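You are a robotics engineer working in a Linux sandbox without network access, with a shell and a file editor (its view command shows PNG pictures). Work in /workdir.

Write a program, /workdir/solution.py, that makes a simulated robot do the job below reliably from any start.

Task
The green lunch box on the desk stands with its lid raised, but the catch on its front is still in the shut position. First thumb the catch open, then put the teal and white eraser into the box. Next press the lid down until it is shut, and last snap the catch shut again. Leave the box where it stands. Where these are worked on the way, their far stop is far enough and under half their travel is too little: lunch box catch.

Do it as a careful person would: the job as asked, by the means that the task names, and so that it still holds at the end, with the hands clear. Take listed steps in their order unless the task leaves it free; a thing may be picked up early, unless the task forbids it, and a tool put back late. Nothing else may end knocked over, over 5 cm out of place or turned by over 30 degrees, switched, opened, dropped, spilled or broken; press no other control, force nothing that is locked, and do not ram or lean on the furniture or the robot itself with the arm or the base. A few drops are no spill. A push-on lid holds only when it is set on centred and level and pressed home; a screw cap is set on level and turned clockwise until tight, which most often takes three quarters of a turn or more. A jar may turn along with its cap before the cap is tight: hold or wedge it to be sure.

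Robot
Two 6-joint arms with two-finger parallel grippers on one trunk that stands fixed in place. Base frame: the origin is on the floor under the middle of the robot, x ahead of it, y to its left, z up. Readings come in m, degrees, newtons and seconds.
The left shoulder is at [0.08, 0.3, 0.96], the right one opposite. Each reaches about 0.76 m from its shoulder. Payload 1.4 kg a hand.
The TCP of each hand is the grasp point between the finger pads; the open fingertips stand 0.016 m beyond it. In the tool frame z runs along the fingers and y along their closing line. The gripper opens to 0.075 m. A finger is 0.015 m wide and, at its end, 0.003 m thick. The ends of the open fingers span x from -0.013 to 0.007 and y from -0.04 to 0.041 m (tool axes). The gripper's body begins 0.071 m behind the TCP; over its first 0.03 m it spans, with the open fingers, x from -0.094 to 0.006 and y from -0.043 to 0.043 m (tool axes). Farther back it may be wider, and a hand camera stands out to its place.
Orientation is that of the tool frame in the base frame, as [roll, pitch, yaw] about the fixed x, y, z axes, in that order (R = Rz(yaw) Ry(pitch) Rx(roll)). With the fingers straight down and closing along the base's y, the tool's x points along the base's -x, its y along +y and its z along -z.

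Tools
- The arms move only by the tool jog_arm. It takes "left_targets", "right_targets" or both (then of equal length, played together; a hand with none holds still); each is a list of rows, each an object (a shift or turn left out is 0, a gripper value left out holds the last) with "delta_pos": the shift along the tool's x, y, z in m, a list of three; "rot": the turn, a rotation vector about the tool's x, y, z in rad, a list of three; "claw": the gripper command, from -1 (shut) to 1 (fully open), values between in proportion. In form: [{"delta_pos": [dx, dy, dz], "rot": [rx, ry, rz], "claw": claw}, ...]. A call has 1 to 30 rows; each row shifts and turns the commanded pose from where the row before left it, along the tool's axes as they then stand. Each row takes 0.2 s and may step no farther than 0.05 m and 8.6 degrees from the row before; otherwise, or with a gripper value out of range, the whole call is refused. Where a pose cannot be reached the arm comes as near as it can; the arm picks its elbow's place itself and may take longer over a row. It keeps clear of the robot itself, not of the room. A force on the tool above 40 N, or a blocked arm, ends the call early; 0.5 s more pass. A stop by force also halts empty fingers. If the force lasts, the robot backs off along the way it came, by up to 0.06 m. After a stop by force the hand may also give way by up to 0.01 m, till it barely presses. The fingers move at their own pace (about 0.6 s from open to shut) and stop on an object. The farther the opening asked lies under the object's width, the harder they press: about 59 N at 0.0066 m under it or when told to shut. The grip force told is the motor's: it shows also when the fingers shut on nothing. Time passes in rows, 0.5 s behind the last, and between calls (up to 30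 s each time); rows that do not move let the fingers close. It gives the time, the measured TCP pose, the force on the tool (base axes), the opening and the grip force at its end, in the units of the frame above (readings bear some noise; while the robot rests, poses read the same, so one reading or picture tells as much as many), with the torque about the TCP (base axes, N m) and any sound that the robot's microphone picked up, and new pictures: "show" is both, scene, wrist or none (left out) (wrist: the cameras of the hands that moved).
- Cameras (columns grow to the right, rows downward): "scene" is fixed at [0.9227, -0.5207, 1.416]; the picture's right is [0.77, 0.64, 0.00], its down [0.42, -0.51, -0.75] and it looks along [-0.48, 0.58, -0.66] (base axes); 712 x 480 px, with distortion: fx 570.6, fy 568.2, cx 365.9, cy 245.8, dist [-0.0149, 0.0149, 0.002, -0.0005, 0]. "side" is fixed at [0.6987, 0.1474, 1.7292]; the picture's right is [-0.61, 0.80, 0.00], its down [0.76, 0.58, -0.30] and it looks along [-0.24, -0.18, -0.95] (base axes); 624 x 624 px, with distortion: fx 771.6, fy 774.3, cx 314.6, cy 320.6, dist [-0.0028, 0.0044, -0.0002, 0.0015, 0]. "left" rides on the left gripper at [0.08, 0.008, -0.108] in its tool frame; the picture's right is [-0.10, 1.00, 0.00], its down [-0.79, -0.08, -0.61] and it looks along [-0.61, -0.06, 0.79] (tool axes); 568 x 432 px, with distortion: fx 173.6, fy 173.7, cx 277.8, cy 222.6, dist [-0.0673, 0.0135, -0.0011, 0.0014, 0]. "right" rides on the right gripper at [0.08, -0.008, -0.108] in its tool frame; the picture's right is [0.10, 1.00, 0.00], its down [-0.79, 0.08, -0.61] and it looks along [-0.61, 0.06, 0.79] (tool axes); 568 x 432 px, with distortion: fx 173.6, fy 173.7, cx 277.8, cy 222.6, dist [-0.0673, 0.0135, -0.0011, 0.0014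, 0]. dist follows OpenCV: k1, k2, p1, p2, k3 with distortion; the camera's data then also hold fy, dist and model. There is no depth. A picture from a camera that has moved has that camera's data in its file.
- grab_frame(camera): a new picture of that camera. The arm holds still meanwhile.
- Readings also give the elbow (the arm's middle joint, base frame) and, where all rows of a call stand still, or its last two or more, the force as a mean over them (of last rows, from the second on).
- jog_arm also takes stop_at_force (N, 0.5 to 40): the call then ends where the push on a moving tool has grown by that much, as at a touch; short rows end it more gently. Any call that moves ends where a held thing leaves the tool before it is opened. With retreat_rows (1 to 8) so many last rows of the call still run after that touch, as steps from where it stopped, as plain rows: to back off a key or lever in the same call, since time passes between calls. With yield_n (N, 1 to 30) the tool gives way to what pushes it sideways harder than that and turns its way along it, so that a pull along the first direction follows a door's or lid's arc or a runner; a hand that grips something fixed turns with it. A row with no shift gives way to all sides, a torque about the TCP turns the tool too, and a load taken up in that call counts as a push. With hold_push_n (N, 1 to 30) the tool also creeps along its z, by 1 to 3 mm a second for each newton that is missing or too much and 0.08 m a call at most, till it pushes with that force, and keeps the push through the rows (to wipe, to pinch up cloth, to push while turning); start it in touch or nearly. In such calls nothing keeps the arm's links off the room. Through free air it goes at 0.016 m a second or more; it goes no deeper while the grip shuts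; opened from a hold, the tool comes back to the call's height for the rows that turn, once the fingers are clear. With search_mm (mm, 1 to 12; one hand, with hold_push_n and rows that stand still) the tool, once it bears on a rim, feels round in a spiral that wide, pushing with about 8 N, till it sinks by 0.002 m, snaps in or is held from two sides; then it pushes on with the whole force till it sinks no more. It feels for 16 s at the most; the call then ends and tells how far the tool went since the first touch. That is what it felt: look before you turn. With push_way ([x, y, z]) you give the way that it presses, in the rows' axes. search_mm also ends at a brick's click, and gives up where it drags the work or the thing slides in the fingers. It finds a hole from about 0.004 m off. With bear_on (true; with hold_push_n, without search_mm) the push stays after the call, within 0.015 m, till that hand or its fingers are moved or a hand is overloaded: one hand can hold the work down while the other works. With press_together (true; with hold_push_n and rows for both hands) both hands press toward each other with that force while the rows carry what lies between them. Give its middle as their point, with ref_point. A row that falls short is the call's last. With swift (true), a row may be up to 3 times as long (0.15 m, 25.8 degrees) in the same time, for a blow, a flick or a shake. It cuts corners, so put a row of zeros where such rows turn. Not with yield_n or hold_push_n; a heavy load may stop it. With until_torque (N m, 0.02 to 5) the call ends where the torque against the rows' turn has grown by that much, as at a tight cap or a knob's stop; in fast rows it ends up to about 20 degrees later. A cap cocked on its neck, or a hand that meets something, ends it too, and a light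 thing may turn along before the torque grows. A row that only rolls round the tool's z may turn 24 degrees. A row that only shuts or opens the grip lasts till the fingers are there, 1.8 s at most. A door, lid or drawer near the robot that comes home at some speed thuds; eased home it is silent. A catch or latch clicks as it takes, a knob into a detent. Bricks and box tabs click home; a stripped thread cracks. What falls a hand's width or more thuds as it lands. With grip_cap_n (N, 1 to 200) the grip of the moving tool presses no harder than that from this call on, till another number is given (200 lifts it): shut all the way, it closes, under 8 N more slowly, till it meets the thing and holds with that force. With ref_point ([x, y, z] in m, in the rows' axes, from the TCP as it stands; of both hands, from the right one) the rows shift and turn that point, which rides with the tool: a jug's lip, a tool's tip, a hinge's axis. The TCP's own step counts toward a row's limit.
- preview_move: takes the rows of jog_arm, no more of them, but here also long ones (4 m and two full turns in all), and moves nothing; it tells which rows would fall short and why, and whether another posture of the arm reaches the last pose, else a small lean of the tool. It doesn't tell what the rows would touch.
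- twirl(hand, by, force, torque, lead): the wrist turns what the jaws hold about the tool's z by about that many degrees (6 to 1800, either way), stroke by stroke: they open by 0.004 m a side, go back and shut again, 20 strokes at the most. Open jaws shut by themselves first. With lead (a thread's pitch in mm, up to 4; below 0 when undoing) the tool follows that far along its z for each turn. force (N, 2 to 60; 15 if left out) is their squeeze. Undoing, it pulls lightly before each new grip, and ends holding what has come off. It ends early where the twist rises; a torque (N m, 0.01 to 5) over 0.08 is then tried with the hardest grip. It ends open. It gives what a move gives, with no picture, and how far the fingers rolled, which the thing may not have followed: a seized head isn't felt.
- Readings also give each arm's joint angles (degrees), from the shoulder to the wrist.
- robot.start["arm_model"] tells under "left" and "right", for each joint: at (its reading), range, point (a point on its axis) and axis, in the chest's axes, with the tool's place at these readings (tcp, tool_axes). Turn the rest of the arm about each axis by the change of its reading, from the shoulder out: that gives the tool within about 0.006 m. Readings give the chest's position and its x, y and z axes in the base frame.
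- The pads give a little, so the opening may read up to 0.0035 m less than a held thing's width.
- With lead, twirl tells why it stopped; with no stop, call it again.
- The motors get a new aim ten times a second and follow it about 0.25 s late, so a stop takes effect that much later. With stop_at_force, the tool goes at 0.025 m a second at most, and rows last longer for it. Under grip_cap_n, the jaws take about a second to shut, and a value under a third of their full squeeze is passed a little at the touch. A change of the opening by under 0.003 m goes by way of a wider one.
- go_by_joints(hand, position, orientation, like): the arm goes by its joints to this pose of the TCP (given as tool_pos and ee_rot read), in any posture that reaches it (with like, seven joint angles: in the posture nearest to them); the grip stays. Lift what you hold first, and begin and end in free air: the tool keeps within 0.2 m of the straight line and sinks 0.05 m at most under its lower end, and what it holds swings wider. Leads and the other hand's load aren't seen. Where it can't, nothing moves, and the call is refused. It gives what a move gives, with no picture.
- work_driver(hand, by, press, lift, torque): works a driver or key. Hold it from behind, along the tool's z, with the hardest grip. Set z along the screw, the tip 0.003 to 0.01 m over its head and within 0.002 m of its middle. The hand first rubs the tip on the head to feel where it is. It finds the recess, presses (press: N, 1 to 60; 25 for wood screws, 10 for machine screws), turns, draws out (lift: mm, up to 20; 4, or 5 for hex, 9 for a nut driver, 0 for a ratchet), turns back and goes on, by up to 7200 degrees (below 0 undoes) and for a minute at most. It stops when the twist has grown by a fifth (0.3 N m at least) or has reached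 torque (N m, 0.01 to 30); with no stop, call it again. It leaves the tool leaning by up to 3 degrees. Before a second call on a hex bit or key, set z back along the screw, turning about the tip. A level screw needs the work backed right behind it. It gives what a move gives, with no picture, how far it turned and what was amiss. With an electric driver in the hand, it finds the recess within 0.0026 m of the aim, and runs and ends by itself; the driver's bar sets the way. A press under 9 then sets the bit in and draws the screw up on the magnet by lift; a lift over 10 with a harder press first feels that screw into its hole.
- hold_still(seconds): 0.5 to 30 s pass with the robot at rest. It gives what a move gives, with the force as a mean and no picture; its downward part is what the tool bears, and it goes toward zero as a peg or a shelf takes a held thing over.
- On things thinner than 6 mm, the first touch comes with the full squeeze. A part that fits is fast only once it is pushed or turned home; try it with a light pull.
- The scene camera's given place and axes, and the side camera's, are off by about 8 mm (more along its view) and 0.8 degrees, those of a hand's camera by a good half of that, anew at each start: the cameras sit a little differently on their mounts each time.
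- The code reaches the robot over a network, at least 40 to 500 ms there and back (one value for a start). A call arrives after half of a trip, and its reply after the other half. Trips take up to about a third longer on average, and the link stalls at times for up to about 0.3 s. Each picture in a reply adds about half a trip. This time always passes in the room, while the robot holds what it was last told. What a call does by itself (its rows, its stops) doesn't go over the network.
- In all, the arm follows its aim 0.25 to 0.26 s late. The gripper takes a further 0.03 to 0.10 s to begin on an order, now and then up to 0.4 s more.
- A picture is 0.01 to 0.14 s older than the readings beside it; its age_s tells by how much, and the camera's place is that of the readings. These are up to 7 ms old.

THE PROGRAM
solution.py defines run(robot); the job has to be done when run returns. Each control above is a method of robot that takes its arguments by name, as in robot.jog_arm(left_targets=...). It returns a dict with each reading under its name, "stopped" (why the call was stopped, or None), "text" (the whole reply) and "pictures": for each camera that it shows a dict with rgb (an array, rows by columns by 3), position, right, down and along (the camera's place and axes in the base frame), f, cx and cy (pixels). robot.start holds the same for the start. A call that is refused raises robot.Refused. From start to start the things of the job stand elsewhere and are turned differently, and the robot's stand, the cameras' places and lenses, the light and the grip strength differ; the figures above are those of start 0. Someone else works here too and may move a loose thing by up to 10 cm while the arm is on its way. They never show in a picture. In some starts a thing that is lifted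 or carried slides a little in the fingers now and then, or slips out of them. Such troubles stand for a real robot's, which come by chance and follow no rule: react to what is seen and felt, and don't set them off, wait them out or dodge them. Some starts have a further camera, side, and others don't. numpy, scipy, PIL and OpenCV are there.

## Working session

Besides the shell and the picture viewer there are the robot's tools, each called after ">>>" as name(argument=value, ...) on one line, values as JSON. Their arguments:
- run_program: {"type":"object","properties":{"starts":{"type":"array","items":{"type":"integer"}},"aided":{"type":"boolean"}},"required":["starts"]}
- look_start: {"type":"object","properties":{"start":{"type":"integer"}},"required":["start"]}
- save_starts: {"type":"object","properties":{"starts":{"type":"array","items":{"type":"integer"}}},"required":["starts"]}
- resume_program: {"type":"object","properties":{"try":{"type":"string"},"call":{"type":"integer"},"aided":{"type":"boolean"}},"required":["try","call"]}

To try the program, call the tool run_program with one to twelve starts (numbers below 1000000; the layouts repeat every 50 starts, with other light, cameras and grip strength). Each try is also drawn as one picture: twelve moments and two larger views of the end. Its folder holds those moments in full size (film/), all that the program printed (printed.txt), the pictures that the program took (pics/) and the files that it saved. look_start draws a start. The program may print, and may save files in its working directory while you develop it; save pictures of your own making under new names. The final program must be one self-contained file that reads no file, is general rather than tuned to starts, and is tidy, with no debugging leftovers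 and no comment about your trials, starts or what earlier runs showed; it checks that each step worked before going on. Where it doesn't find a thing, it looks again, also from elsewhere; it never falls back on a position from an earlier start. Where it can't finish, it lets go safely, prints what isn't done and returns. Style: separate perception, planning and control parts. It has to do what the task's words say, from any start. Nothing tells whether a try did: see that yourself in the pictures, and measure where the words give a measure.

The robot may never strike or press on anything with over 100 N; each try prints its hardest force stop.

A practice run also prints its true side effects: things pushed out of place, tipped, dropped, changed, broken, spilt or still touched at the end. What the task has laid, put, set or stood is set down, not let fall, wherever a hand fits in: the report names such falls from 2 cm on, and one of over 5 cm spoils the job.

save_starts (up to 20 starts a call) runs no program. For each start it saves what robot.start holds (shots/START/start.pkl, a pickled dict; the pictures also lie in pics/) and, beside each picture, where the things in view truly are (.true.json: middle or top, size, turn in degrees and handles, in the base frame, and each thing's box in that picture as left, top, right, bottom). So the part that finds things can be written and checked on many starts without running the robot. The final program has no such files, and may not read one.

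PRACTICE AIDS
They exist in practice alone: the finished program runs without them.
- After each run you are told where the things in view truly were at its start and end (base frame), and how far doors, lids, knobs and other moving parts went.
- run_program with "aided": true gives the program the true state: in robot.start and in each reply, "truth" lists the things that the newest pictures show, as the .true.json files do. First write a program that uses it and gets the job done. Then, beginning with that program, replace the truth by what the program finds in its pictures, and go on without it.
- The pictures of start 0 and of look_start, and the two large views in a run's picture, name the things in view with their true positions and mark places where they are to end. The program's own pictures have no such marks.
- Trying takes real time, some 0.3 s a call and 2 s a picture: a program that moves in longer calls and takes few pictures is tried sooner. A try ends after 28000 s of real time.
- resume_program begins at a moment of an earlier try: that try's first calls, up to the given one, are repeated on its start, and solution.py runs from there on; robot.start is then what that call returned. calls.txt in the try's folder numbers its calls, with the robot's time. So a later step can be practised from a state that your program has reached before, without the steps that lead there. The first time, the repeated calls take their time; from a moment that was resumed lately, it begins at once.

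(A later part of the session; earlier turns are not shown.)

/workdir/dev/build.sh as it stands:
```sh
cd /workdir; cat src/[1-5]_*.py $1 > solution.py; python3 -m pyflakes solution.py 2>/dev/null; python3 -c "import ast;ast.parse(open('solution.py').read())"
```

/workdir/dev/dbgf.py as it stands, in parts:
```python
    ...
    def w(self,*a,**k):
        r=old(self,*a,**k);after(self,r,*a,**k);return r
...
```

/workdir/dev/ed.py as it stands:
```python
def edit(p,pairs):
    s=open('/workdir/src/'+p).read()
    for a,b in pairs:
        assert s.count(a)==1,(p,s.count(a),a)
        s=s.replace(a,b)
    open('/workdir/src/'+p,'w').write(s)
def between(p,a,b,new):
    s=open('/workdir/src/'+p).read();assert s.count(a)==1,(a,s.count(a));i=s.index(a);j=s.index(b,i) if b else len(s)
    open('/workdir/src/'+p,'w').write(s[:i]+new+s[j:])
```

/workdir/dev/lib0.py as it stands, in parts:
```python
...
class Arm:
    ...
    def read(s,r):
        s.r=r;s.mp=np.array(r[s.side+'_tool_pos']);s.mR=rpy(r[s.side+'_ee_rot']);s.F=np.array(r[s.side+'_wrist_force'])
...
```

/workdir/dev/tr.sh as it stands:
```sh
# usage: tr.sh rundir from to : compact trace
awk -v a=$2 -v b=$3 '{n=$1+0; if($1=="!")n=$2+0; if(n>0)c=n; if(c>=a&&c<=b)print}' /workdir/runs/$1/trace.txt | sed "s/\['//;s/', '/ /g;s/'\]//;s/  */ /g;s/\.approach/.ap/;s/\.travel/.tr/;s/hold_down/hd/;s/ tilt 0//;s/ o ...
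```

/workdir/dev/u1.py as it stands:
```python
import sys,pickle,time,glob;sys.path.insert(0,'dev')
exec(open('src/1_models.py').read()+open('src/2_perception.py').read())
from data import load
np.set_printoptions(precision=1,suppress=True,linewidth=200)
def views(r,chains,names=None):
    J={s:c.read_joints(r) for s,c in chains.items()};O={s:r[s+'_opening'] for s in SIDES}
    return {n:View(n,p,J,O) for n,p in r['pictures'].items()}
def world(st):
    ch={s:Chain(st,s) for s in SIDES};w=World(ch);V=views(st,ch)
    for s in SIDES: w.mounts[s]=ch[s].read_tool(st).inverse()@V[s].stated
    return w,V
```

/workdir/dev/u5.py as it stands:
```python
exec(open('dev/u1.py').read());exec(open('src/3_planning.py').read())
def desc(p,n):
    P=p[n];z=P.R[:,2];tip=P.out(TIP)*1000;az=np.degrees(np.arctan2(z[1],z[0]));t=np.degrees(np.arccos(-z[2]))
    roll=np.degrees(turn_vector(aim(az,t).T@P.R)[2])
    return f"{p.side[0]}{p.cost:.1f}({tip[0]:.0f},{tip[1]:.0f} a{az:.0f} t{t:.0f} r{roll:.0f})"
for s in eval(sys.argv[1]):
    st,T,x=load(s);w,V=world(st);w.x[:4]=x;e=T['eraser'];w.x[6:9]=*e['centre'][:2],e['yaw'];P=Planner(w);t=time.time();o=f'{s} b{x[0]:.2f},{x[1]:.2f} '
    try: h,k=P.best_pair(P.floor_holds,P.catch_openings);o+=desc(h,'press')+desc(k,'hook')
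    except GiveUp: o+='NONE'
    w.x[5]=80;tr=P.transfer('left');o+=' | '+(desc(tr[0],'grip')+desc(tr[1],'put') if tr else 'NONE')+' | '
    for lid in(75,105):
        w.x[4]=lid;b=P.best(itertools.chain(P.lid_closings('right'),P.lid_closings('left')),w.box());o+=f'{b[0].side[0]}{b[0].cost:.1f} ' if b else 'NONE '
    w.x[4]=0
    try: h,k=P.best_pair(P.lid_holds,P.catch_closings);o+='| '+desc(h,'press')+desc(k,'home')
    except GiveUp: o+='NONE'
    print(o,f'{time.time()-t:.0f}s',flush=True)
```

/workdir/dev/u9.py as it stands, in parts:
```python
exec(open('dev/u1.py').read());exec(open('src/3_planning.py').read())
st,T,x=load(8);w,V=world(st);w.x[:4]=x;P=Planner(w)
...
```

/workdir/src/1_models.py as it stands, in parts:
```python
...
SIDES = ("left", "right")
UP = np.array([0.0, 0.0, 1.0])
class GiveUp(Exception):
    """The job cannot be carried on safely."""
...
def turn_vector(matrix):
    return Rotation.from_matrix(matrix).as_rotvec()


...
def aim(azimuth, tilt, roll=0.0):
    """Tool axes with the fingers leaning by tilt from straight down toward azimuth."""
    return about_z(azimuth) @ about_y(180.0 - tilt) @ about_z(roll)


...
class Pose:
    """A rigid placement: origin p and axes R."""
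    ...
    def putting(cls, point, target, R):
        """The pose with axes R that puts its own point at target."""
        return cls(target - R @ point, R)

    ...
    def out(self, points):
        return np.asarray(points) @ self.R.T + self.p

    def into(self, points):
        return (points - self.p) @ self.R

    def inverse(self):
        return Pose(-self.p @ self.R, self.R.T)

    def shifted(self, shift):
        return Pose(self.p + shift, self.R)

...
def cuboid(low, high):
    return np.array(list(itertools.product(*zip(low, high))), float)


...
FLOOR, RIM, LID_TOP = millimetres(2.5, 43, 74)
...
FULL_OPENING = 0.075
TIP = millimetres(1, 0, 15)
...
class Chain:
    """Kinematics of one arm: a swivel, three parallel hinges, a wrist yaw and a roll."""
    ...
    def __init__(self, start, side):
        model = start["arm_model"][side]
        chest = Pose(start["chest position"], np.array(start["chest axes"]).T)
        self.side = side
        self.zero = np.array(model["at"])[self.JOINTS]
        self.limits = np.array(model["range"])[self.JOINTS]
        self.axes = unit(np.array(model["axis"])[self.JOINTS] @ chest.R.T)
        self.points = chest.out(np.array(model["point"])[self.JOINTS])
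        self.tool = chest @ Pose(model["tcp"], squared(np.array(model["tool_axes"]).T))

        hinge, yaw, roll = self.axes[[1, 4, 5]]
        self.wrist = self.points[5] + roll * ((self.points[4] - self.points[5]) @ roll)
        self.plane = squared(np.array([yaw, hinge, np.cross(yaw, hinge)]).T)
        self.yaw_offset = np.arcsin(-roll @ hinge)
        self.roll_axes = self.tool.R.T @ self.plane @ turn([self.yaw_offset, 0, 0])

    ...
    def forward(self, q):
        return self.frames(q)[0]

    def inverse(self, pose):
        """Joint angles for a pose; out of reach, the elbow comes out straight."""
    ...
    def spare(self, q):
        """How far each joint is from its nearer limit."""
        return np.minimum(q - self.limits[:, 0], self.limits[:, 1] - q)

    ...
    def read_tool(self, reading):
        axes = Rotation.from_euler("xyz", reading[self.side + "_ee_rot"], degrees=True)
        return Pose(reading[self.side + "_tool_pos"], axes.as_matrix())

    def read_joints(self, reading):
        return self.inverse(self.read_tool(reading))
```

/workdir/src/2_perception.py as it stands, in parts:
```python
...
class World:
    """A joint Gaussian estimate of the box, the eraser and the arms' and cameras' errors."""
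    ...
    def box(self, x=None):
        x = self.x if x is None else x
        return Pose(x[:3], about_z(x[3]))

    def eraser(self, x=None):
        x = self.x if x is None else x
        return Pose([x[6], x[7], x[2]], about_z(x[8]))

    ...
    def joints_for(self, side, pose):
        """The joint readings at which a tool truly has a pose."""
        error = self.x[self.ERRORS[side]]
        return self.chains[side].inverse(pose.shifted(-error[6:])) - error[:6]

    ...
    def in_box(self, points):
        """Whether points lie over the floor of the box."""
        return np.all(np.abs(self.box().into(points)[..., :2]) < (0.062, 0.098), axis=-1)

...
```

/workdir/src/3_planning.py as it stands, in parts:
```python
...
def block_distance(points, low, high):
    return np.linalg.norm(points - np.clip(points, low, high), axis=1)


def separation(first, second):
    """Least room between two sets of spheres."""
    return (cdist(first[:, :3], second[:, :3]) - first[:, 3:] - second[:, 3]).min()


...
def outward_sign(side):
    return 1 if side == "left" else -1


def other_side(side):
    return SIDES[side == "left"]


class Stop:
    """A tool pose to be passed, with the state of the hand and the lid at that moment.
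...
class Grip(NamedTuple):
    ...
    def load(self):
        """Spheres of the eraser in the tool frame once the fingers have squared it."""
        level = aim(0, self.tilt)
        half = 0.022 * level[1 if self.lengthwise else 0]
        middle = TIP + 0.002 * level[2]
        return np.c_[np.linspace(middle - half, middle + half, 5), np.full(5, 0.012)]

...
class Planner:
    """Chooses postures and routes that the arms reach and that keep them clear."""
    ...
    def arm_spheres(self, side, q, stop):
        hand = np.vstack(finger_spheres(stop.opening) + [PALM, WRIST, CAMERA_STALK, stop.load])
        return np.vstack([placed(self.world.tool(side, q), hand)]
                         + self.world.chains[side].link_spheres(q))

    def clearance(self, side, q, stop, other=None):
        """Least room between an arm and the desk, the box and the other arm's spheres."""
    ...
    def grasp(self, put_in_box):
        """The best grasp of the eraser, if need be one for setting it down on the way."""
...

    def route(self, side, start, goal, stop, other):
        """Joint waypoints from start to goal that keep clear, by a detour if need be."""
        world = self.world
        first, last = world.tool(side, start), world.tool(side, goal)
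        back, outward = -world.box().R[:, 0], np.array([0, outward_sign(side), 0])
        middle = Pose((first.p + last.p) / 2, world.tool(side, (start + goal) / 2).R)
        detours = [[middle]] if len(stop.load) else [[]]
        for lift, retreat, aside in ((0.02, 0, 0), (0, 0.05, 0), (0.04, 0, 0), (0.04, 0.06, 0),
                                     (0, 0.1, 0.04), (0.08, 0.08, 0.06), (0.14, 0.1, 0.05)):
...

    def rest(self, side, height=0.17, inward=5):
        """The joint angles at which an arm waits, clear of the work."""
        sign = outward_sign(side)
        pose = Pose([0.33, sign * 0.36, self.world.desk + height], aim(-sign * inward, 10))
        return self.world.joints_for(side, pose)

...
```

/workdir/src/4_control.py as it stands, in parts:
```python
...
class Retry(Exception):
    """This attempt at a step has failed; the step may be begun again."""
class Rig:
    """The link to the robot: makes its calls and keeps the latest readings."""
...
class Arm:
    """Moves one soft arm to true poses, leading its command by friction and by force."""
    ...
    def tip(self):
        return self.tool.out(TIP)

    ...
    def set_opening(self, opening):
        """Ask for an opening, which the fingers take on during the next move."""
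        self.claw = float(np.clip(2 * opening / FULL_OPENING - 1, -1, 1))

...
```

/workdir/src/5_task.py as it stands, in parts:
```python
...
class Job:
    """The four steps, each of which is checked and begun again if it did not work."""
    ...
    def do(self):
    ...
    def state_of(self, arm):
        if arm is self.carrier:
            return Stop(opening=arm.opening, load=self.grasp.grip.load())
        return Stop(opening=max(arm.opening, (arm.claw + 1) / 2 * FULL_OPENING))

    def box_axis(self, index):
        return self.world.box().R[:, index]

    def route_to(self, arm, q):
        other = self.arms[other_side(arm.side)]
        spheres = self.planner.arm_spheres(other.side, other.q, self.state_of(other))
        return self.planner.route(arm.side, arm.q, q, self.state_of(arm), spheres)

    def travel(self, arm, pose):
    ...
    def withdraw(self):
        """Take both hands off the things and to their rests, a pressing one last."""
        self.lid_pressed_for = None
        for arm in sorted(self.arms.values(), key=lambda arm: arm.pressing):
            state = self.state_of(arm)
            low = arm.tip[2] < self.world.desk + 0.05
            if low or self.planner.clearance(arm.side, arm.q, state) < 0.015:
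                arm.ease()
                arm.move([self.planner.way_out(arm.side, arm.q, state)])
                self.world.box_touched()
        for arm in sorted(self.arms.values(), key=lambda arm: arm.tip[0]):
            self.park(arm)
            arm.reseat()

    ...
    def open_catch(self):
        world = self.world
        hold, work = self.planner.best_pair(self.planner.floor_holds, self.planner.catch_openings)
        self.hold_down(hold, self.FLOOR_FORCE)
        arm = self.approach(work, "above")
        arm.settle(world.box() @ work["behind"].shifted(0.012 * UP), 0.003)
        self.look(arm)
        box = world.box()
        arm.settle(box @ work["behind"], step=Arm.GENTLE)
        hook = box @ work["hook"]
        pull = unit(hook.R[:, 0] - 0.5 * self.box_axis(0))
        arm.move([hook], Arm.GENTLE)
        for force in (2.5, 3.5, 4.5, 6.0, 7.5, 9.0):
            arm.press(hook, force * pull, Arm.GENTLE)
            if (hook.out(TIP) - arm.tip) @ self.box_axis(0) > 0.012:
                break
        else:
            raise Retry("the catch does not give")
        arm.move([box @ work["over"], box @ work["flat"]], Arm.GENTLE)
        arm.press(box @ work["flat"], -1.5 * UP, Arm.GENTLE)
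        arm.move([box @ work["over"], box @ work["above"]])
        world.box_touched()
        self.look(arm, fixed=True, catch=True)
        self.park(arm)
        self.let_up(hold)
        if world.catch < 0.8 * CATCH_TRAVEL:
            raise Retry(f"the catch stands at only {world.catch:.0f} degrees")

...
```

```bash
cd /workdir && python3 - <<'E'
exec(open('dev/ed.py').read())
between('3_planning.py','    def route(self','    def rest(self','''    def detours(self, side, start, goal):
        """Lists of poses that an arm may go by, the least roundabout first."""
        world = self.world
        first, last = world.tool(side, start), world.tool(side, goal)
        middle = Pose((first.p + last.p) / 2, world.tool(side, (start + goal) / 2).R)
        ways = np.array([UP, -world.box().R[:, 0], [0, outward_sign(side), 0]])
        amounts = itertools.product((0, 0.02, 0.045, 0.08, 0.14), (0, 0.05, 0.1),
                                    (0, 0.07, 0.16, 0.24))
        for shift in sorted(np.array(list(amounts)) @ ways, key=np.linalg.norm):
            ends = [first.shifted(shift), last.shifted(shift)]
            for detour in ([middle.shifted(shift)], ends[:1], ends[1:], ends):
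                yield detour, np.linalg.norm(shift)

    def route(self, side, start, goal, stop, other):
        """Joint waypoints from start to goal that keep clear, by a detour if need be."""
        world, direct = self.world, [] if len(stop.load) else [([], 0.0)]
        wanted = min(0.013 if len(stop.load) else 0.025,
                     *(self.clearance(side, q, stop, other) - 0.002 for q in (start, goal)))
        lowest = min(world.tool(side, q).p[2] for q in (start, goal)) - 0.01
        best_room, best_path = min(wanted - 0.005, 0.0), None
        for detour, size in itertools.chain(direct, self.detours(side, start, goal)):
            path = [start] + [world.joints_for(side, pose) for pose in detour] + [goal]
            if any(np.any(world.chains[side].spare(q) < self.LEAST_SPARE) for q in path[1:-1]):
                continue
            room = np.inf
            for q in np.vstack([np.linspace(a, b, 2 + int(np.abs(b - a).max() / 2.5))
                                for a, b in zip(path, path[1:])]):
                room = min(room, self.clearance(side, q, stop, other),
                           wanted + world.tool(side, q).p[2] - lowest)
                if room <= best_room:
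                    break
            if room > best_room:
                best_room, best_path = room, path[1:]
            if best_path and best_room >= wanted - 2 * size * abs(wanted):
                break
        if best_path is None:
            raise GiveUp(f"the {side} arm finds no clear route")
        return best_path

    def way_out(self, side, q, stop, other):
        """The end of a straight move that takes a hand away from whatever is near it."""
        world, tool = self.world, self.world.tool(side, q)
        back = -world.box().R[:, 0]

        def room(shift):
            path = [world.joints_for(side, tool.shifted(share * shift))
                    for share in np.linspace(0.15, 1, 7)]
            if world.chains[side].spare(path[-1]).min() < 3:
                return -np.inf
            rooms = [self.clearance(side, q, stop, other) for q in path]
            return min(rooms) + 0.2 * min(rooms[-1], 0.03)

        shifts = [0.065 * UP, 0.065 * UP + 0.02 * back, -0.08 * tool.R[:, 2],
                  0.04 * UP + 0.05 * back, 0.01 * UP + 0.06 * back, 0.01 * UP + 0.035 * back]
        return tool.shifted(max(shifts, key=room))

''')
edit('5_task.py',[('''    def route_to(self, arm, q):
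        other = self.arms[other_side(arm.side)]
        spheres = self.planner.arm_spheres(other.side, other.q, self.state_of(other))
        return self.planner.route(arm.side, arm.q, q, self.state_of(arm), spheres)
''','''    def other_arm_spheres(self, arm):
        other = self.arms[other_side(arm.side)]
        return self.planner.arm_spheres(other.side, other.q, self.state_of(other))

    def route_to(self, arm, q):
        return self.planner.route(arm.side, arm.q, q, self.state_of(arm),
                                  self.other_arm_spheres(arm))
'''),
('''            state = self.state_of(arm)
            low =''','''            state, other = self.state_of(arm), self.other_arm_spheres(arm)
            low ='''),
("way_out(arm.side, arm.q, state)])","way_out(arm.side, arm.q, state, other)])"),
('''            if (hook.out(TIP) - arm.tip) @ self.box_axis(0) > 0.012:
                break
''','''            drawn = (hook.out(TIP) - arm.tip) @ self.box_axis(0)
            on_rim = box.into(arm.tip)[2] < RIM + 0.0045
            if drawn > (0.006 if on_rim else 0.012):
                break
''')])
E
cat > dev/mock.py <<'E'
# kinematic mock: usage mock.py first last [retry]
import sys,glob,pickle,time,traceback
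exec(''.join(open(f).read() for f in sorted(glob.glob('/workdir/src/[1-5]_*.py'))))
np.set_printoptions(precision=1,suppress=True,linewidth=200)
ST=pickle.load(open('/workdir/shots/0/start.pkl','rb'))
def caller():
    f=sys._getframe(2);n=[]
    while f:
        if isinstance(f.f_locals.get('self'),Job) and f.f_code.co_name not in('do',): n.append(f.f_code.co_name)
        f=f.f_back
    return '.'.join(n[::-1])
class Rob: start=ST
S={}
def follow(self,path,step):
    job=S['job'];c=caller();st=job.state_of(self);other=job.other_arm_spheres(self);q0=self.q
    for g in path:
        for q in np.linspace(q0,g,2+int(np.abs(g-q0).max()/2)):
            sp=job.planner.arm_spheres(self.side,q,st);r=separation(sp,other)
            if r<S['arm'][0]: S['arm']=(r,c)
            S['minx']=min(S['minx'],(sp[:-18,0]-sp[:-18,3]).min())
            if step==Arm.BRISK:
                r=job.planner.clearance(self.side,q,st)
                if r<S['box'][0]: S['box']=(r,c)
        q0=g
    self.rig.joints[self.side]=path[-1]+S['rng'].normal(0,.1,6)
    if job.carrier is not self: self.rig.reading[self.side+'_opening']=(self.claw+1)/2*FULL_OPENING
    if 'lower_lid' in c and step==Arm.GENTLE: self.world.x[4]=50 if self.world.lid>55 else 0
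    if S['retry'] and S['rng'].random()<S['retry'] and 'withdraw' not in c and S['n']<3:
        S['n']+=1;S['log'].append('R:'+c.split('.')[0][:6]+'.'+c.split('.')[-1])
        if job.carrier is self:
            p=self.tip;self.rig.reading[self.side+'_opening']=0
            l=self.world.box().into(p)
            if self.world.in_box(p) or abs(l[1])>.125 or l[0]<-.1: self.world.x[6:8]=p[:2]
            else: self.world.x[6:8]=self.world.box().out([l[0],.125*np.sign(l[1]),0])[:2]
            self.world.x[8]+=S['rng'].normal(0,30);S['log'].append(f'slip{np.round(self.world.box().into(self.world.eraser().p)[:2]*1000)}')
        raise Retry('injected')
    return np.zeros(6)
Arm.follow=follow
def press(self,pose,force,step=0):
    if caller()=='open_catch' and self.world.catch<10:
        self.rig.joints[self.side]=self.world.joints_for(self.side,pose.shifted(-.02*self.world.box().R[:,0]));self.world.x[5]=80
        if S['rng'].random()<.8: self.world.x[4]=105
Arm.press=press
def ease(self):
    self.pressing=False
    if caller()=='shut_catch': self.world.x[5]=0
Arm.ease=ease
def grip(self,opening,force=200):
    self.set_opening(opening);job=S['job']
    if force<100: opening=.021
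    if caller().endswith('set_down'):
        t=self.tool;self.world.x[6:8]=self.tip[:2];self.world.x[8]=np.degrees(np.arctan2(t.R[1,1],t.R[0,1]))+90*(not job.grasp.grip.lengthwise)
        S['log'].append(f'put:{self.side[0]}{job.grasp.grip.tilt}'+'L'*int(job.grasp.grip.lengthwise))
    self.rig.reading[self.side+'_opening']=opening
Arm.grip=grip
Rig.calibrate=lambda s:None;Job.find_box=lambda s:None;Job.look=lambda s,*a,**k:None;Job.find_eraser=lambda s:None;Job.spot_eraser=lambda s,*a:True
def one(seed,retry):
    rng=np.random.default_rng(seed);job=Job(Rob);job.rig.reading=dict(ST);w=job.world
    while True:
        w.x[:4]=rng.uniform(.445,.665),rng.uniform(-.22,-.04),.76,rng.uniform(-16,16);w.x[4:6]=75,0
        if np.hypot(w.x[0]-.06,w.x[1]-.3)<.735: break
    while True:
        w.x[6:9]=rng.uniform(.4,.68),w.x[1]+rng.uniform(.1,.4),rng.uniform(0,360)
        l=w.box().into(w.eraser().out(cuboid((-.031,-.011,0),(.031,.011,0))))
        if np.all((l[:,1]>.125)|(l[:,0]<-.105)): break
    S.update(job=job,rng=rng,arm=(9,''),box=(9,''),minx=9,log=[],retry=retry,n=0);o=f'{seed} b{w.x[0]:.3f},{w.x[1]:.3f},{w.x[3]:.0f} e{w.x[6]:.3f},{w.x[7]:.3f},{w.x[8]%180:.0f}';t=time.time()
    g=globals();g['print']=lambda *a:S['log'].append(a[0][13:]) if 'injected' not in a[0] else None
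    try: job.do();r='ok'
    except GiveUp as e: r=f'FAIL {job.steps[0][0]}: {e}'
    except Exception: r='CRASH'+traceback.format_exc()[-600:]
    del g['print']
    print(o,r,f"arm{S['arm'][0]*1000:.0f}",S['arm'][1] if S['arm'][0]<.012 else '',f"box{S['box'][0]*1000:.0f}",S['box'][1] if S['box'][0]<.006 else '',f"x{S['minx']*1000:.0f}",*S['log'],f'{time.time()-t:.0f}s',flush=True)
if __name__=='__main__':
    for seed in eval(sys.argv[1]): one(seed,float(sys.argv[2]) if len(sys.argv)>2 else 0)
E
export OMP_NUM_THREADS=1; (python3 dev/mock.py 'range(0,12)' > dev/mk0.txt & python3 dev/mock.py 'range(12,24)' > dev/mk1.txt; wait); cat dev/mk0.txt dev/mk1.txt
```

```text
0 b0.585,-0.171,-15 e0.405,0.173,149 ok arm21  box22  x191 put:r30L 13s
1 b0.558,-0.049,-11 e0.666,0.145,152 ok arm24  box15  x163 put:l40 12s
2 b0.503,-0.166,10 e0.426,0.114,82 ok arm17  box22  x120 put:r25 14s
3 b0.464,-0.177,10 e0.432,0.040,6 ok arm11 shut_catch.approach.travel box18  x78 put:r20 17s
4 b0.652,-0.128,15 e0.423,0.154,136 ok arm10 open_catch box22  x204 put:r35L 11s
5 b0.622,-0.075,0 e0.480,0.042,138 ok arm23  box20  x204 put:l40 12s
6 b0.563,-0.158,-4 e0.505,0.238,48 ok arm27  box22  x151 put:l40 16s
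7 b0.583,-0.059,9 e0.463,0.132,134 ok arm19  box21  x134 put:l35 17s
8 b0.517,-0.042,-6 e0.621,0.319,141 ok arm26  box21  x143 put:l30 16s
9 b0.616,-0.091,13 e0.641,0.284,10 ok arm16  box21  x204 put:l40 15s
10 b0.478,-0.128,-12 e0.593,0.225,153 ok arm22  box23  x83 put:l30 16s
11 b0.473,-0.130,3 e0.574,0.081,4 ok arm24  box16  x97 put:l30 22s
12 b0.500,-0.050,-10 e0.450,0.155,83 ok arm30  box19  x131 put:r40 23s
13 b0.635,-0.066,10 e0.473,0.057,161 ok arm26  box22  x204 put:l40 13s
14 b0.628,-0.155,6 e0.641,0.137,17 ok arm29  box19  x204 put:l40 put:r45 31s
15 b0.597,-0.073,-5 e0.413,0.198,53 ok arm26  box22  x201 put:r35 13s
16 b0.570,-0.142,-13 e0.497,0.144,8 ok arm22  box20  x176 put:r45 14s
17 b0.526,-0.181,-4 e0.520,0.102,85 ok arm26  box21  x129 put:r40 13s
18 b0.533,-0.091,-7 e0.423,0.300,23 ok arm18  box23  x137 put:l30 16s
19 b0.537,-0.053,-7 e0.417,0.140,79 ok arm25  box21  x142 put:r30 13s
20 b0.507,-0.137,-12 e0.546,0.086,26 ok arm18  box20  x112 put:r40 13s
21 b0.617,-0.111,7 e0.425,0.178,173 ok arm16  box21  x204 put:r45 15s
22 b0.526,-0.184,-13 e0.583,0.054,176 ok arm18  box23  x132 put:l40 13s
23 b0.598,-0.105,-12 e0.432,0.191,127 ok arm27  box21  x203 put:l40 16s
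```

```bash
cd /workdir && export OMP_NUM_THREADS=1; (python3 dev/mock.py 'range(24,70)' > dev/mk0.txt & python3 dev/mock.py 'range(100,125)' 0.03 > dev/mk1.txt &) ; python3 - <<'E'
import json,numpy as np
c=json.load(open('start0/pics/000_scene.json'));print(c.keys())
p=np.array(c['position']);R=np.array([c['right'],c['down'],c['along']]).T
def ray(u,v): return R@np.array([(u-c['cx'])/c['f'],(v-c['cy'])/c['fy'],1])
def at(u,v,z): r=ray(u,v);return p+r*(z-p[2])/r[2]
for z in (.86,.88,.9): print(z,[np.round(at(u,v,z),3).tolist() for u,v in ((311,84),(384,79),(343,46),(172,118),(160,121),(183,116),(3,283))])
E
```

```text
dict_keys(['position', 'right', 'down', 'along', 'f', 'cx', 'cy', 'fy', 'dist', 'model', 'age_s'])
0.86 [[0.073, 0.317, 0.86], [0.182, 0.439, 0.86], [-0.015, 0.524, 0.86], [-0.034, 0.027, 0.86], [-0.042, 0.004, 0.86], [-0.024, 0.046, 0.86], [0.179, -0.408, 0.86]]
0.88 [[0.104, 0.286, 0.88], [0.208, 0.405, 0.88], [0.019, 0.486, 0.88], [0.001, 0.007, 0.88], [-0.007, -0.015, 0.88], [0.01, 0.026, 0.88], [0.206, -0.412, 0.88]]
0.9 [[0.134, 0.256, 0.9], [0.235, 0.37, 0.9], [0.053, 0.449, 0.9], [0.035, -0.013, 0.9], [0.027, -0.034, 0.9], [0.044, 0.005, 0.9], [0.233, -0.416, 0.9]]
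```

```bash
cd /workdir && cat > dev/u20.py <<'E'
exec(open('dev/u5.py').read().split('for s in eval')[0])
for r in sys.argv[1:]:
    L=pickle.load(open(f'{r}/log.pkl','rb'));st=L['start']
    ch={s:Chain(st,s) for s in SIDES};w=World(ch);w.x=L['log'][-1]['after'];P=Planner(w);res=[]
    for n,side,c,cmd,q,*_ in L['joints']:
        S=P.arm_spheres(side,q,Stop());S=S[:-18].tolist()+S[-12:].tolist();S=np.array(S)
        d=block_distance(S[:,:3],(0,-.43,.81),(.19,.43,.868))-S[:,3];res.append((round(d.min()*1000),int(d.argmin()),n,c[:18],round(np.abs(cmd-q).max(),1)))
    print(r,*sorted(res)[:4])
E
python3 dev/u20.py runs/014_start2 runs/014_start28 runs/013_start24 runs/014_start32
```

```text
runs/014_start2 (-6, 95, 114, 'sc.approach.travel', np.float64(1.1)) (-4, 87, 119, 'sc.reach_under_cat', np.float64(0.8)) (-3, 86, 117, 'sc.approach', np.float64(0.6)) (-2, 87, 120, 'sc.reach_under_cat', np.float64(0.4))
runs/014_start28 (-22, 86, 106, 'sc.reach_under_cat', np.float64(0.8)) (-18, 85, 101, 'sc.approach.travel', np.float64(1.2)) (-17, 86, 107, 'sc.reach_under_cat', np.float64(0.6)) (-15, 85, 104, 'sc.approach', np.float64(0.9))
runs/013_start24 (-25, 86, 106, 'sc.reach_under_cat', np.float64(0.8)) (-22, 86, 107, 'sc.reach_under_cat', np.float64(0.7)) (-20, 85, 104, 'sc.approach', np.float64(0.7)) (-17, 78, 116, 'sc.park', np.float64(90.2))
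runs/014_start32 (-36, 107, 132, 'sc.reach_under_cat', np.float64(0.7)) (-30, 107, 133, 'sc.reach_under_cat', np.float64(0.6)) (-25, 107, 129, 'sc.approach', np.float64(0.7)) (-21, 107, 130, 'sc.approach', np.float64(0.5))
```

```bash
cd /workdir && tail -12 runs/013_start24/trace.txt | cut -c1-150; sh dev/tr.sh 014_start32 127 137; ls runs/014_start32/pics | tail -20; python3 - <<'E'
import pickle,numpy as np
L=pickle.load(open('runs/013_start24/log.pkl','rb'))
for j in L['joints'][-6:]: print(j[0],j[1],j[2],np.round(j[3],1),np.round(j[4],1))
E
```

```text
109 211s l sc (-93,3,38 a1 t50 r91) F [ 0  0 -1] op 0
   ! 110 {'heard': 'click'}
110 213s l sc (-82,2,48 a0 t49 r90) F [1 0 0] op 0
111 214s l sc (-83,2,47 a1 t49 r91) F [0 0 0] op 0
112 216s l sc (-110,2,50 a0 t50 r90) F [-1  0  2] op 0
  115 BOX[26] True le9 ri8 sc9 [ 1  2 -1] [0 2 1] 444,-144,-11 L0.3 C2 | 453,-145,-11 tilt 0 L-0.0 C0.0
116 220s l sc.park (-167,21,50 a0 t49 r91) F [ 248   60 -251] op 0
117 222s r sc.let_up (-14,-32,80 a29 t19 r-47) F [ 0  0 -1] op 0
118 224s r sc.let_up (-21,-35,131 a30 t20 r-46) F [-2  0  3] op 0
119 227s r sc.let_up.park (-67,-234,155 a16 t10 r-1) F [0 0 0] op 0
  122 BOX[27] True le9 ri10 sc10 [0 0 1] [ 0  1 -1] 444,-145,-11 L0.2 C2 | 453,-145,-11 tilt 0 L-0.0 C0.0
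>>> Done: the eraser is in the lunch box, and lid and catch are shut.
 128 BOX[31] True ri9 sc8 [-2 1 -2] 458,-63,-8 L0.0 C74 | 471,-67,-9 L-0.0 C80.0
129 303s r sc.ap (-132,-2,24 a-0 t50 r-90) F [ 1 0 -1]
130 305s r sc.ap (-129,1,27 a-0 t50 r-90) F [0 0 0]
 131 BOX[32] True ri9 [-1 1 0] 459,-63,-8 L0.0 C74 | 471,-66,-9 L-0.0 C80.0
132 308s r sc.reach_under_catch (-118,0,12 a-0 t50 r-90) F [ 1 0 -1]
133 310s r sc.reach_under_catch (-110,-1,10 a-0 t50 r-90) F [ 2 0 -2]
134 312s r sc.reach_under_catch (-97,0,9 a0 t49 r-90) F [ 2 0 -1]
135 315s r sc (-92,1,41 a0 t50 r-90) F [0 0 0]
 ! 136 {'heard': 'click'}
136 317s r sc (-82,0,48 a0 t49 r-90) F [1 0 0]
137 318s r sc (-83,0,48 a0 t49 r-90) F [0 0 0]
147_scene.json
147_scene.png
150_right.json
150_right.png
151_scene.json
151_scene.png
154_right.json
154_right.png
163_left.json
163_left.png
164_right.json
164_right.png
165_scene.json
165_scene.png
170_left.json
170_left.png
171_right.json
171_right.png
173_scene.json
173_scene.png
111 left sc [ 70.6  50.7  85.4   9.3 131.9 -44.7] [ 70.7  51.1  85.5   9.4 131.9 -44.8]
112 left sc [ 74.   47.5  90.2   8.9 134.2 -41.2] [ 73.7  48.2  90.2   9.1 133.5 -41.5]
116 left sc.park [-10.7   1.  113.6  52.2  88.2 -17.7] [ 79.4  41.7 101.3  10.  135.4 -34.4]
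117 right sc.let_up [ 24.8  20.1 112.   26.1  91.8 -39.9] [ 24.7  19.5 112.4  26.2  92.  -39.7]
118 right sc.let_up [ 25.   12.5 107.6  36.5  91.7 -39. ] [ 24.8  12.9 108.6  35.9  91.8 -39.5]
119 right sc.let_up.park [-12.1   1.1 113.7  53.1  86.8 -15.9] [-12.2   2.  113.2  52.7  86.9 -16.3]
```

```bash
cd /workdir && ls runs/013_start24 runs/013_start24/film; grep -n "^11[2-9]" runs/013_start24/calls.txt | cut -c1-300; cat dev/scan.py; cat dev/mk0.txt dev/mk1.txt | grep -v " ok arm[0-9]*  box[0-9]*  x" | cut -c1-250
```

```text
runs/013_start24:
calls.txt
film
film.png
log.pkl
pics
printed.txt
solution.py
trace.txt

runs/013_start24/film:
00_0s.png
01_24s.png
02_41s.png
03_58s.png
04_76s.png
05_101s.png
06_120s.png
07_147s.png
08_163s.png
09_185s.png
10_213s.png
11_227s.png
112:112 216.0 s jog_arm
113:113 216.1 s grab_frame
114:114 216.3 s grab_frame
115:115 216.5 s grab_frame
116:116 219.8 s jog_arm
117:117 221.6 s jog_arm
118:118 223.9 s jog_arm
119:119 226.7 s jog_arm
import re,sys
for f in sys.argv[1:]:
    L=open(f'/workdir/runs/{f}/trace.txt').read().split('\n');o=[];last=None;lastbox=None
    for l in L:
        m=re.match(r'(\d+) \d+s (\w) (\S+) (\(.*\)) F \[(.*)\]',l)
        if m:
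            F=[int(v) for v in m[5].split()];who=m[3]
            if max(map(abs,F))>=5 and not who.endswith(('hold_down','park')): o.append(f"{m[1]}{m[2]} {who.split('.')[-1]}{m[4].split(' a')[0]}) F{F}")
        if 'BOX' in l:
            n=l.split()[0]
            if 'False' in l: o.append(f'{n} BOXFAIL '+' '.join(l.split()[3:5]))
            else:
                for c,h in re.findall(r' (le|ri|sc|si)(\d+)(?= )',l):
                    if int(h)<=6: o.append(f'{n} {c}{h}')
                J=[max(abs(int(v)) for v in j.split()) for j in re.findall(r'\[([-\d ]+ [-\d ]+)\]',l)]
                if J and max(J)>=8 and int(n)>8: o.append(f'{n} jump{max(J)}')
            m=re.search(r'L([-\d.]+) C(\d+) \| (\d+),(-?\d+),(-?\d+) tilt (\S+) L([-\d.]+) C([-\d.]+)',l)
            if m:
                if abs(float(m[1])-float(m[7]))>2: o.append(f'{n} lid{m[1]}/{m[7]}')
                if float(m[6])>0: o.append(f'{n} TILT{m[6]}')
                b=(int(m[3]),int(m[4]),int(m[5]))
                if lastbox and max(abs(a-c) for a,c in zip(b,lastbox))>=3: o.append(f'{n} moved{tuple(a-c for a,c in zip(b,lastbox))}')
                lastbox=b
                c=(m[2],round(float(m[8])))
                if c!=last and abs(int(c[0])-c[1])>2: o.append(f'{n} catch{c[0]}/{c[1]}')
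                last=c
        if 'ERASER' in l and ('False' in l or re.search(r' (le|ri)[0-6]/',l)): o.append(' '.join(l.split()[:5]))
        if '>>>' in l and 'Done' not in l: o.append(l)
    print(f,'; '.join(o))
```

View /workdir/runs/013_start24/film.png

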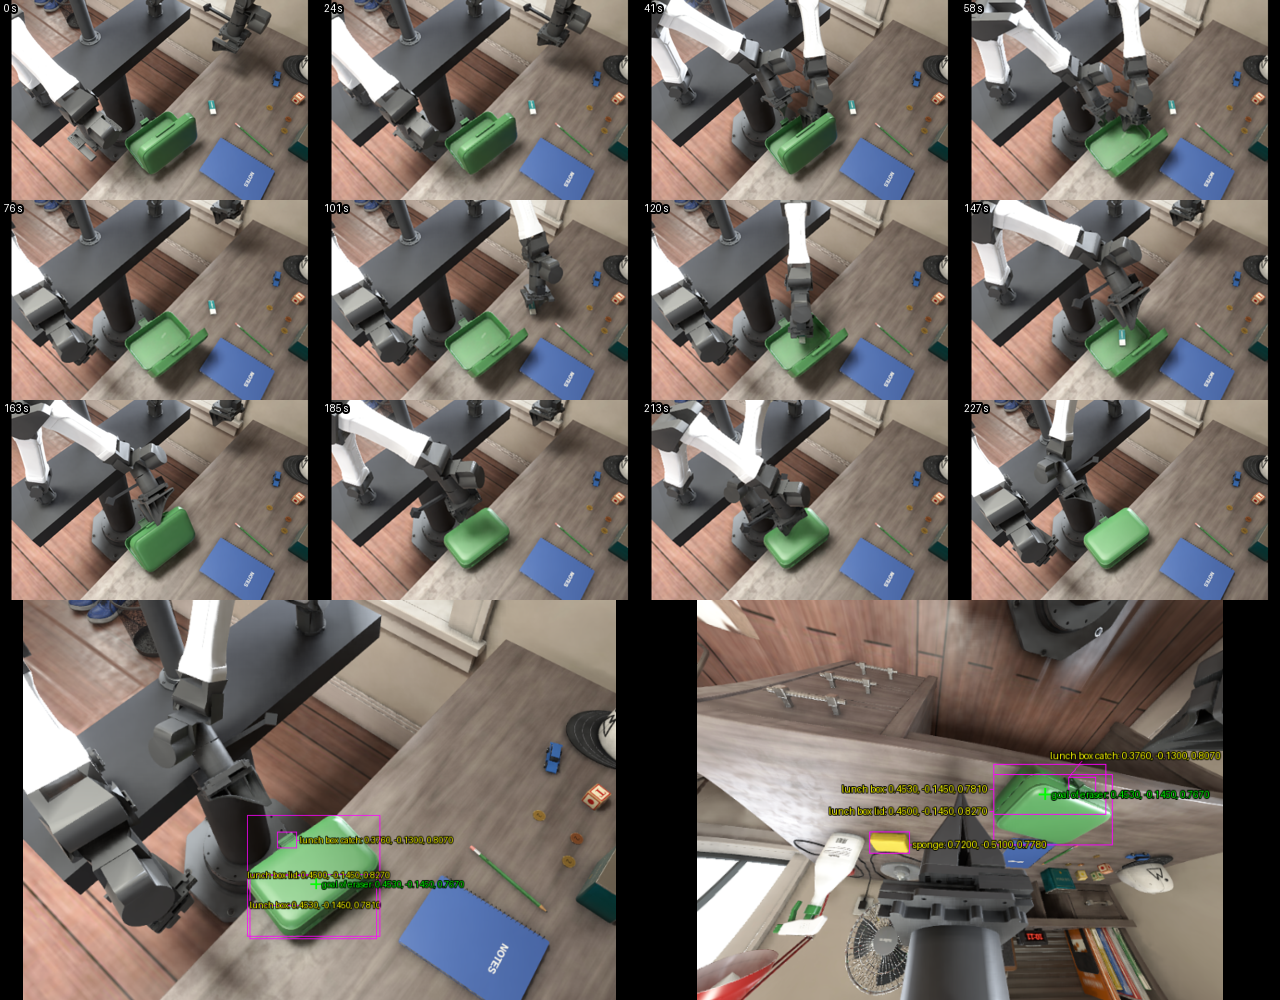

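```bash
cd /workdir && cat > dev/x2.py <<'E'


def run(robot):
    np.set_printoptions(precision=1, suppress=True, linewidth=200)
    r = robot.hold_still(seconds=0.5)
    st = dict(r); st["arm_model"] = MODEL
    for k in ("chest position", "chest axes"): st[k] = CHEST[k]
    ch = Chain(START0, "left"); q = ch.read_joints(r); P = ch.forward(q)
    print(q, P.p * 1000)
    rows = [dict(delta_pos=(P.R.T @ np.array([-0.01, 0, 0])).tolist())] * 10
    p = robot.preview_move(left_targets=rows)
    print({k: v for k, v in p.items() if k != 'pictures'})
    for k in range(8):
        r = robot.jog_arm(left_targets=rows[:1])
        print(k, np.array(r['left_tool_pos']) * 1000, r['left_wrist_force'], r['stopped'], r['text'][:200].replace('\n', '|') if k in (0, 7) else '')
    print(r['text'])
E
python3 - <<'E'
import pickle
st=pickle.load(open('/workdir/runs/013_start24/log.pkl','rb'))['start']
d={k:st[k] for k in ('arm_model','chest position','chest axes')}
s=open('/workdir/dev/x2.py').read().replace('    st = dict(r); st["arm_model"] = MODEL\n    for k in ("chest position", "chest axes"): st[k] = CHEST[k]\n','')
open('/workdir/dev/x2b.py','w').write('\nSTART0='+repr(d)+'\n'+s)
E
sh dev/build.sh dev/x2b.py; sleep 200; cat dev/mk0.txt dev/mk1.txt | wc -l;  cat dev/mk0.txt dev/mk1.txt | grep -v " ok arm[0-9]*  box[0-9]*  x" | cut -c1-250
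```

```text
23
103 b0.514,-0.180,-10 e0.641,0.178,37 FAIL open the catch: every attempt failed arm21  box28  x201 R:open_c.open_catch  open the catch: the catch does not give.  open the catch: the catch does not give.  open the catch: the catch does not give.  open
107 b0.588,-0.134,0 e0.606,0.113,28 FAIL open the catch: every attempt failed arm26  box23  x203 R:open_c.park R:open_c.approach R:open_c.hold_down  open the catch: the catch does not give.  open the catch: the catch does not give.  open the catch: t
```

>>> resume_program(try="013_start24", call=115)

```text
start 24: the program ran to its end; ended at 224 s after 10 calls; force stops 0; side effects: lunch box lid is still touched; picture: runs/015_start24/film.png
truly, at the start (base frame, m): lunch box catch middle [0.382, -0.131, 0.807], turned to 0.0 degrees (shut 0.0, open 80.0); eraser middle [0.526, 0.101, 0.766], turned -46.0 degrees; lunch box middle [0.459, -0.146, 0.781], turned -101.0 degrees; lunch box lid middle [0.531, -0.16, 0.881], turned to 75.0 degrees (shut 0.0, open 105.0); toy car middle [0.657, 0.39, 0.773], turned -70.0 degrees; rear wheel middle [0.65, 0.41, 0.766], turned to 0.0 degrees (shut 0.0, open 360.0); front wheel middle [0.664, 0.37, 0.766], turned to 0.0 degrees (shut 0.0, open 360.0); coin middle [0.7, 0.25, 0.761], turned -90.0 degrees; letter block middle [0.767, 0.35, 0.777], turned -102.0 degrees; pencil middle [0.717, 0.09, 0.764], turned -8.0 degrees; coin middle [0.78, 0.25, 0.761], turned -90.0 degrees; coin middle [0.79, 0.195, 0.761], turned -90.0 degrees; tumbler middle [0.73, -0.27, 0.806], turned -90.0 degrees; baseball cap middle [0.749, 0.537, 0.811], turned -65.0 degrees
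truly, at the end (base frame, m): lunch box catch middle [0.378, -0.131, 0.807], turned to 0.0 degrees (shut 0.0, open 80.0); eraser middle [0.454, -0.122, 0.77], turned -48.0 degrees; lunch box middle [0.454, -0.146, 0.781], turned -101.0 degrees; lunch box lid middle [0.452, -0.146, 0.827], turned to -0.0 degrees (shut 0.0, open 105.0); tumbler middle [0.73, -0.27, 0.806], turned -90.0 degrees; notebook middle [0.732, -0.05, 0.766], turned -86.0 degrees; pencil middle [0.717, 0.09, 0.764], turned -8.0 degrees; water bottle middle [0.83, -0.37, 0.866], turned -90.0 degrees
truly, parts that move: lunch box catch turns from 0 (shut) to 80 (open) degrees: 0 at the start, 0 to 80 on the way, 0 at the end; lunch box lid turns from 0 (shut) to 105 (open) degrees: 75 at the start, -0 to 105 on the way, -0 at the end; rear wheel turns from 0 (shut) to 360 (open) degrees: 0 at the start, 0 to 0 on the way, 0 at the end; front wheel turns from 0 (shut) to 360 (open) degrees: 0 at the start, 0 to 0 on the way, 0 at the end
[ 73.7  48.2  90.3   9.1 133.3 -41.5] [ 327.5 -132.2  827. ]
{'stopped': None, 'text': "left hand would fall short: row 6, 7, 8, 9, 10 (row 6: the arm would meet the robot's body; short by 0.006 m and 0.0 degrees; no clear posture reaches the last pose from here; it does with the tool turned by [3.0, 15.0, 0.0] degrees about the base axes)", 'left hand would fall short': "row 6, 7, 8, 9, 10 (row 6: the arm would meet the robot's body; short by 0.006 m and 0.0 degrees; no clear posture reaches the last pose from here; it does with the tool turned by [3.0, 15.0, 0.0] degrees about the base axes)"}
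0 [ 317.9 -134.4  827.2] [1.7, -4.6, -2.2] None time: 217.6|left_tool_pos: [0.3179, -0.1344, 0.8272]|left_ee_rot: [127.7, 1.4, 77.3]|left_wrist_force: [1.7, -4.6, -2.2]|left_ft_torque: [-0.01, 0.03, -0.06]|left_opening: 0.0|left_finger_force: 41.9|
1 [ 309.2 -134.9  828. ] [0.7, -1.0, -0.6] None 
2 [ 299.5 -134.8  827.7] [1.4, -5.2, -2.4] None 
3 [ 288.2 -134.8  827.5] [1.4, -8.4, -3.2] None 
4 [ 278.5 -134.5  827.7] [1.7, -3.1, -1.6] None 
5 [ 275.1 -134.7  827.3] [1.2, -4.2, -1.6] None 
6 [ 275.1 -134.7  827.4] [1.8, -3.8, -1.8] None 
7 [ 275.1 -134.7  827.4] [1.1, -5.1, -2.3] None time: 223.5|left_tool_pos: [0.2751, -0.1347, 0.8274]|left_ee_rot: [127.6, 1.5, 77.3]|left_wrist_force: [1.1, -5.1, -2.3]|left_ft_torque: [0.0, 0.05, -0.04]|left_opening: 0.0|left_finger_force: 41.8|le
time: 223.5
left_tool_pos: [0.2751, -0.1347, 0.8274]
left_ee_rot: [127.6, 1.5, 77.3]
left_wrist_force: [1.1, -5.1, -2.3]
left_ft_torque: [0.0, 0.05, -0.04]
left_opening: 0.0
left_finger_force: 41.8
left_joint angles: [80.1, 46.8, 0.0, 92.2, 13.5, 136.5, -33.8]
left_elbow: [0.0954, 0.0928, 1.1398]
left hand out of reach, approached as far as the arm can: row 1 (row 1: the arm would meet the robot's body; short by 0.01 m and 0.0 degrees)
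right_tool_pos: [0.4257, -0.1666, 0.852]
right_ee_rot: [-164.7, 15.5, -113.9]
right_wrist_force: [-0.3, -0.4, 8.7]
right_ft_torque: [-0.04, -0.08, 0.01]
right_opening: 0.0
right_finger_force: 44.6
right_joint angles: [24.8, 19.9, 0.0, 112.5, 26.0, 91.6, -39.4]
right_elbow: [0.1598, -0.2555, 1.2082]
left joints allow a turn about the tool's z of: [0.0, -30.0]
chest position: [-0.0, 0.0002, 0.96]
chest axes: [[1.0, 0.0, 0.0001], [0.0, 1.0, -0.0001], [-0.0001, 0.0001, 1.0]]
```

```bash
cd /workdir; pgrep -af mock.py; wc -l dev/mk0.txt dev/mk1.txt; cat dev/mk0.txt dev/mk1.txt | grep -v " ok arm[0-9]*  box[0-9]*  x" | cut -c1-230; cat > dev/x3.py <<'E'


def run(robot):
    import re, pickle
    rng = np.random.default_rng(0); out = []
    chains = {s: Chain(robot.start, s) for s in SIDES}
    rows = [dict(delta_pos=[0, 0, 0])]
    for k in range(400):
        side = SIDES[k % 2]; ch = chains[side]; sign = outward_sign(side)
        P0 = ch.read_tool(robot.start)
        R = aim(rng.uniform(-35, 35), rng.uniform(20, 66), rng.choice([-90, 90, -90, 90, 0, 45, -45]))
        y, z = sign * rng.uniform(-0.2, 0.3), rng.uniform(0.77, 0.92)
        poses = [Pose.putting(TIP, np.array([0.46 - 0.008 * i, y, z]), R) for i in range(27)]
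        poses = list(itertools.takewhile(lambda p: ch.spare(ch.inverse(p)).min() > 6, poses))
        if len(poses) < 8:
            continue
        mid = ch.forward((ch.inverse(P0) + ch.inverse(poses[0])) / 2)
        chain = [P0, mid] + poses
        moves = [a.inverse() @ b for a, b in zip(chain, chain[1:])]
        rows = [dict(delta_pos=m.p.tolist(), rot=turn_vector(m.R).tolist()) for m in moves]
        try:
            text = robot.preview_move(**{side + "_targets": rows})["text"]
        except robot.Refused as e:
            text = "refused " + str(e)
        out.append((side, [ch.inverse(p) for p in poses], text))
    pickle.dump(out, open("guard.pkl", "wb"))
    print(len(out), sum("body" in o[2] for o in out))
E
sh dev/build.sh dev/x3.py
```

```text
  46 dev/mk0.txt
  37 dev/mk1.txt
  83 total
103 b0.514,-0.180,-10 e0.641,0.178,37 FAIL open the catch: every attempt failed arm21  box28  x201 R:open_c.open_catch  open the catch: the catch does not give.  open the catch: the catch does not give.  open the catch: the catch 
107 b0.588,-0.134,0 e0.606,0.113,28 FAIL open the catch: every attempt failed arm26  box23  x203 R:open_c.park R:open_c.approach R:open_c.hold_down  open the catch: the catch does not give.  open the catch: the catch does not give
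109 b0.565,-0.069,8 e0.493,0.211,70 FAIL open the catch: every attempt failed arm23  box32  x204 R:open_c.open_catch R:open_c.travel  open the catch: the catch does not give.  open the catch: the catch does not give. R:open_c.trav
110 b0.650,-0.128,7 e0.541,0.044,135 FAIL open the catch: every attempt failed arm20  box27  x204 R:open_c.park  open the catch: the catch does not give.  open the catch: the catch does not give.  open the catch: the catch does no
113 b0.461,-0.193,-11 e0.571,0.045,180 CRASHTraceback (most recent call last):
  File "/workdir/dev/mock.py", line 68, in one
    try: job.do();r='ok'
         ~~~~~~^^
  File "<string>", line 1408, in do
  File "<string>", line 1705, in shut_lid
  File "<string>", line 1722, in lower_lid
  File "<string>", line 1345, in move
  File "/workdir/dev/mock.py", line 25, in follow
    self.rig.joints[self.side]=path[-1]+S['rng'].normal(0,.1,6)
                               ~~~~^^^^
IndexError: list index out of range
 arm21  box-0 open_catch.approach.travel x166 R:stow_e.lower put:l35 R:shut_l.lower_lid 16s
121 b0.584,-0.166,10 e0.563,0.112,106 FAIL open the catch: every attempt failed arm15  box23  x204 R:open_c.approach R:open_c.open_catch  open the catch: the catch does not give.  open the catch: the catch does not give.  open the
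123 b0.486,-0.188,10 e0.649,0.066,88 ok arm10 shut_catch.approach box11  x71 R:open_c.approach R:open_c.travel put:l45L 41s
```

>>> run_program(starts=[24], aided=true)

```text
start 24: the program ran to its end; ended at 45 s after 306 calls; force stops 0; side effects: none; picture: runs/016_start24/film.png
truly, at the start (base frame, m): lunch box catch middle [0.382, -0.131, 0.807], turned to 0.0 degrees (shut 0.0, open 80.0); eraser middle [0.526, 0.101, 0.766], turned -46.0 degrees; lunch box middle [0.459, -0.146, 0.781], turned -101.0 degrees; lunch box lid middle [0.531, -0.16, 0.881], turned to 75.0 degrees (shut 0.0, open 105.0); toy car middle [0.657, 0.39, 0.773], turned -70.0 degrees; rear wheel middle [0.65, 0.41, 0.766], turned to 0.0 degrees (shut 0.0, open 360.0); front wheel middle [0.664, 0.37, 0.766], turned to 0.0 degrees (shut 0.0, open 360.0); coin middle [0.7, 0.25, 0.761], turned -90.0 degrees; letter block middle [0.767, 0.35, 0.777], turned -102.0 degrees; pencil middle [0.717, 0.09, 0.764], turned -8.0 degrees; coin middle [0.78, 0.25, 0.761], turned -90.0 degrees; coin middle [0.79, 0.195, 0.761], turned -90.0 degrees; tumbler middle [0.73, -0.27, 0.806], turned -90.0 degrees; baseball cap middle [0.749, 0.537, 0.811], turned -65.0 degrees
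truly, at the end (base frame, m): lunch box catch middle [0.382, -0.131, 0.807], turned to 0.0 degrees (shut 0.0, open 80.0); eraser middle [0.526, 0.101, 0.766], turned -46.0 degrees; lunch box middle [0.459, -0.146, 0.781], turned -101.0 degrees; lunch box lid middle [0.531, -0.16, 0.881], turned to 75.0 degrees (shut 0.0, open 105.0); toy car middle [0.657, 0.39, 0.773], turned -70.0 degrees; rear wheel middle [0.65, 0.41, 0.766], turned to 0.0 degrees (shut 0.0, open 360.0); front wheel middle [0.664, 0.37, 0.766], turned to 0.0 degrees (shut 0.0, open 360.0); coin middle [0.7, 0.25, 0.761], turned -90.0 degrees; letter block middle [0.767, 0.35, 0.777], turned -102.0 degrees; pencil middle [0.717, 0.09, 0.764], turned -8.0 degrees; coin middle [0.78, 0.25, 0.761], turned -90.0 degrees; coin middle [0.79, 0.195, 0.761], turned -90.0 degrees; tumbler middle [0.73, -0.27, 0.806], turned -90.0 degrees; baseball cap middle [0.749, 0.537, 0.811], turned -65.0 degrees
truly, parts that move: lunch box catch turns from 0 (shut) to 80 (open) degrees: 0 at the start, 0 to 0 on the way, 0 at the end; lunch box lid turns from 0 (shut) to 105 (open) degrees: 75 at the start, 75 to 75 on the way, 75 at the end; rear wheel turns from 0 (shut) to 360 (open) degrees: 0 at the start, 0 to 0 on the way, 0 at the end; front wheel turns from 0 (shut) to 360 (open) degrees: 0 at the start, 0 to 0 on the way, 0 at the end
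306 92
```

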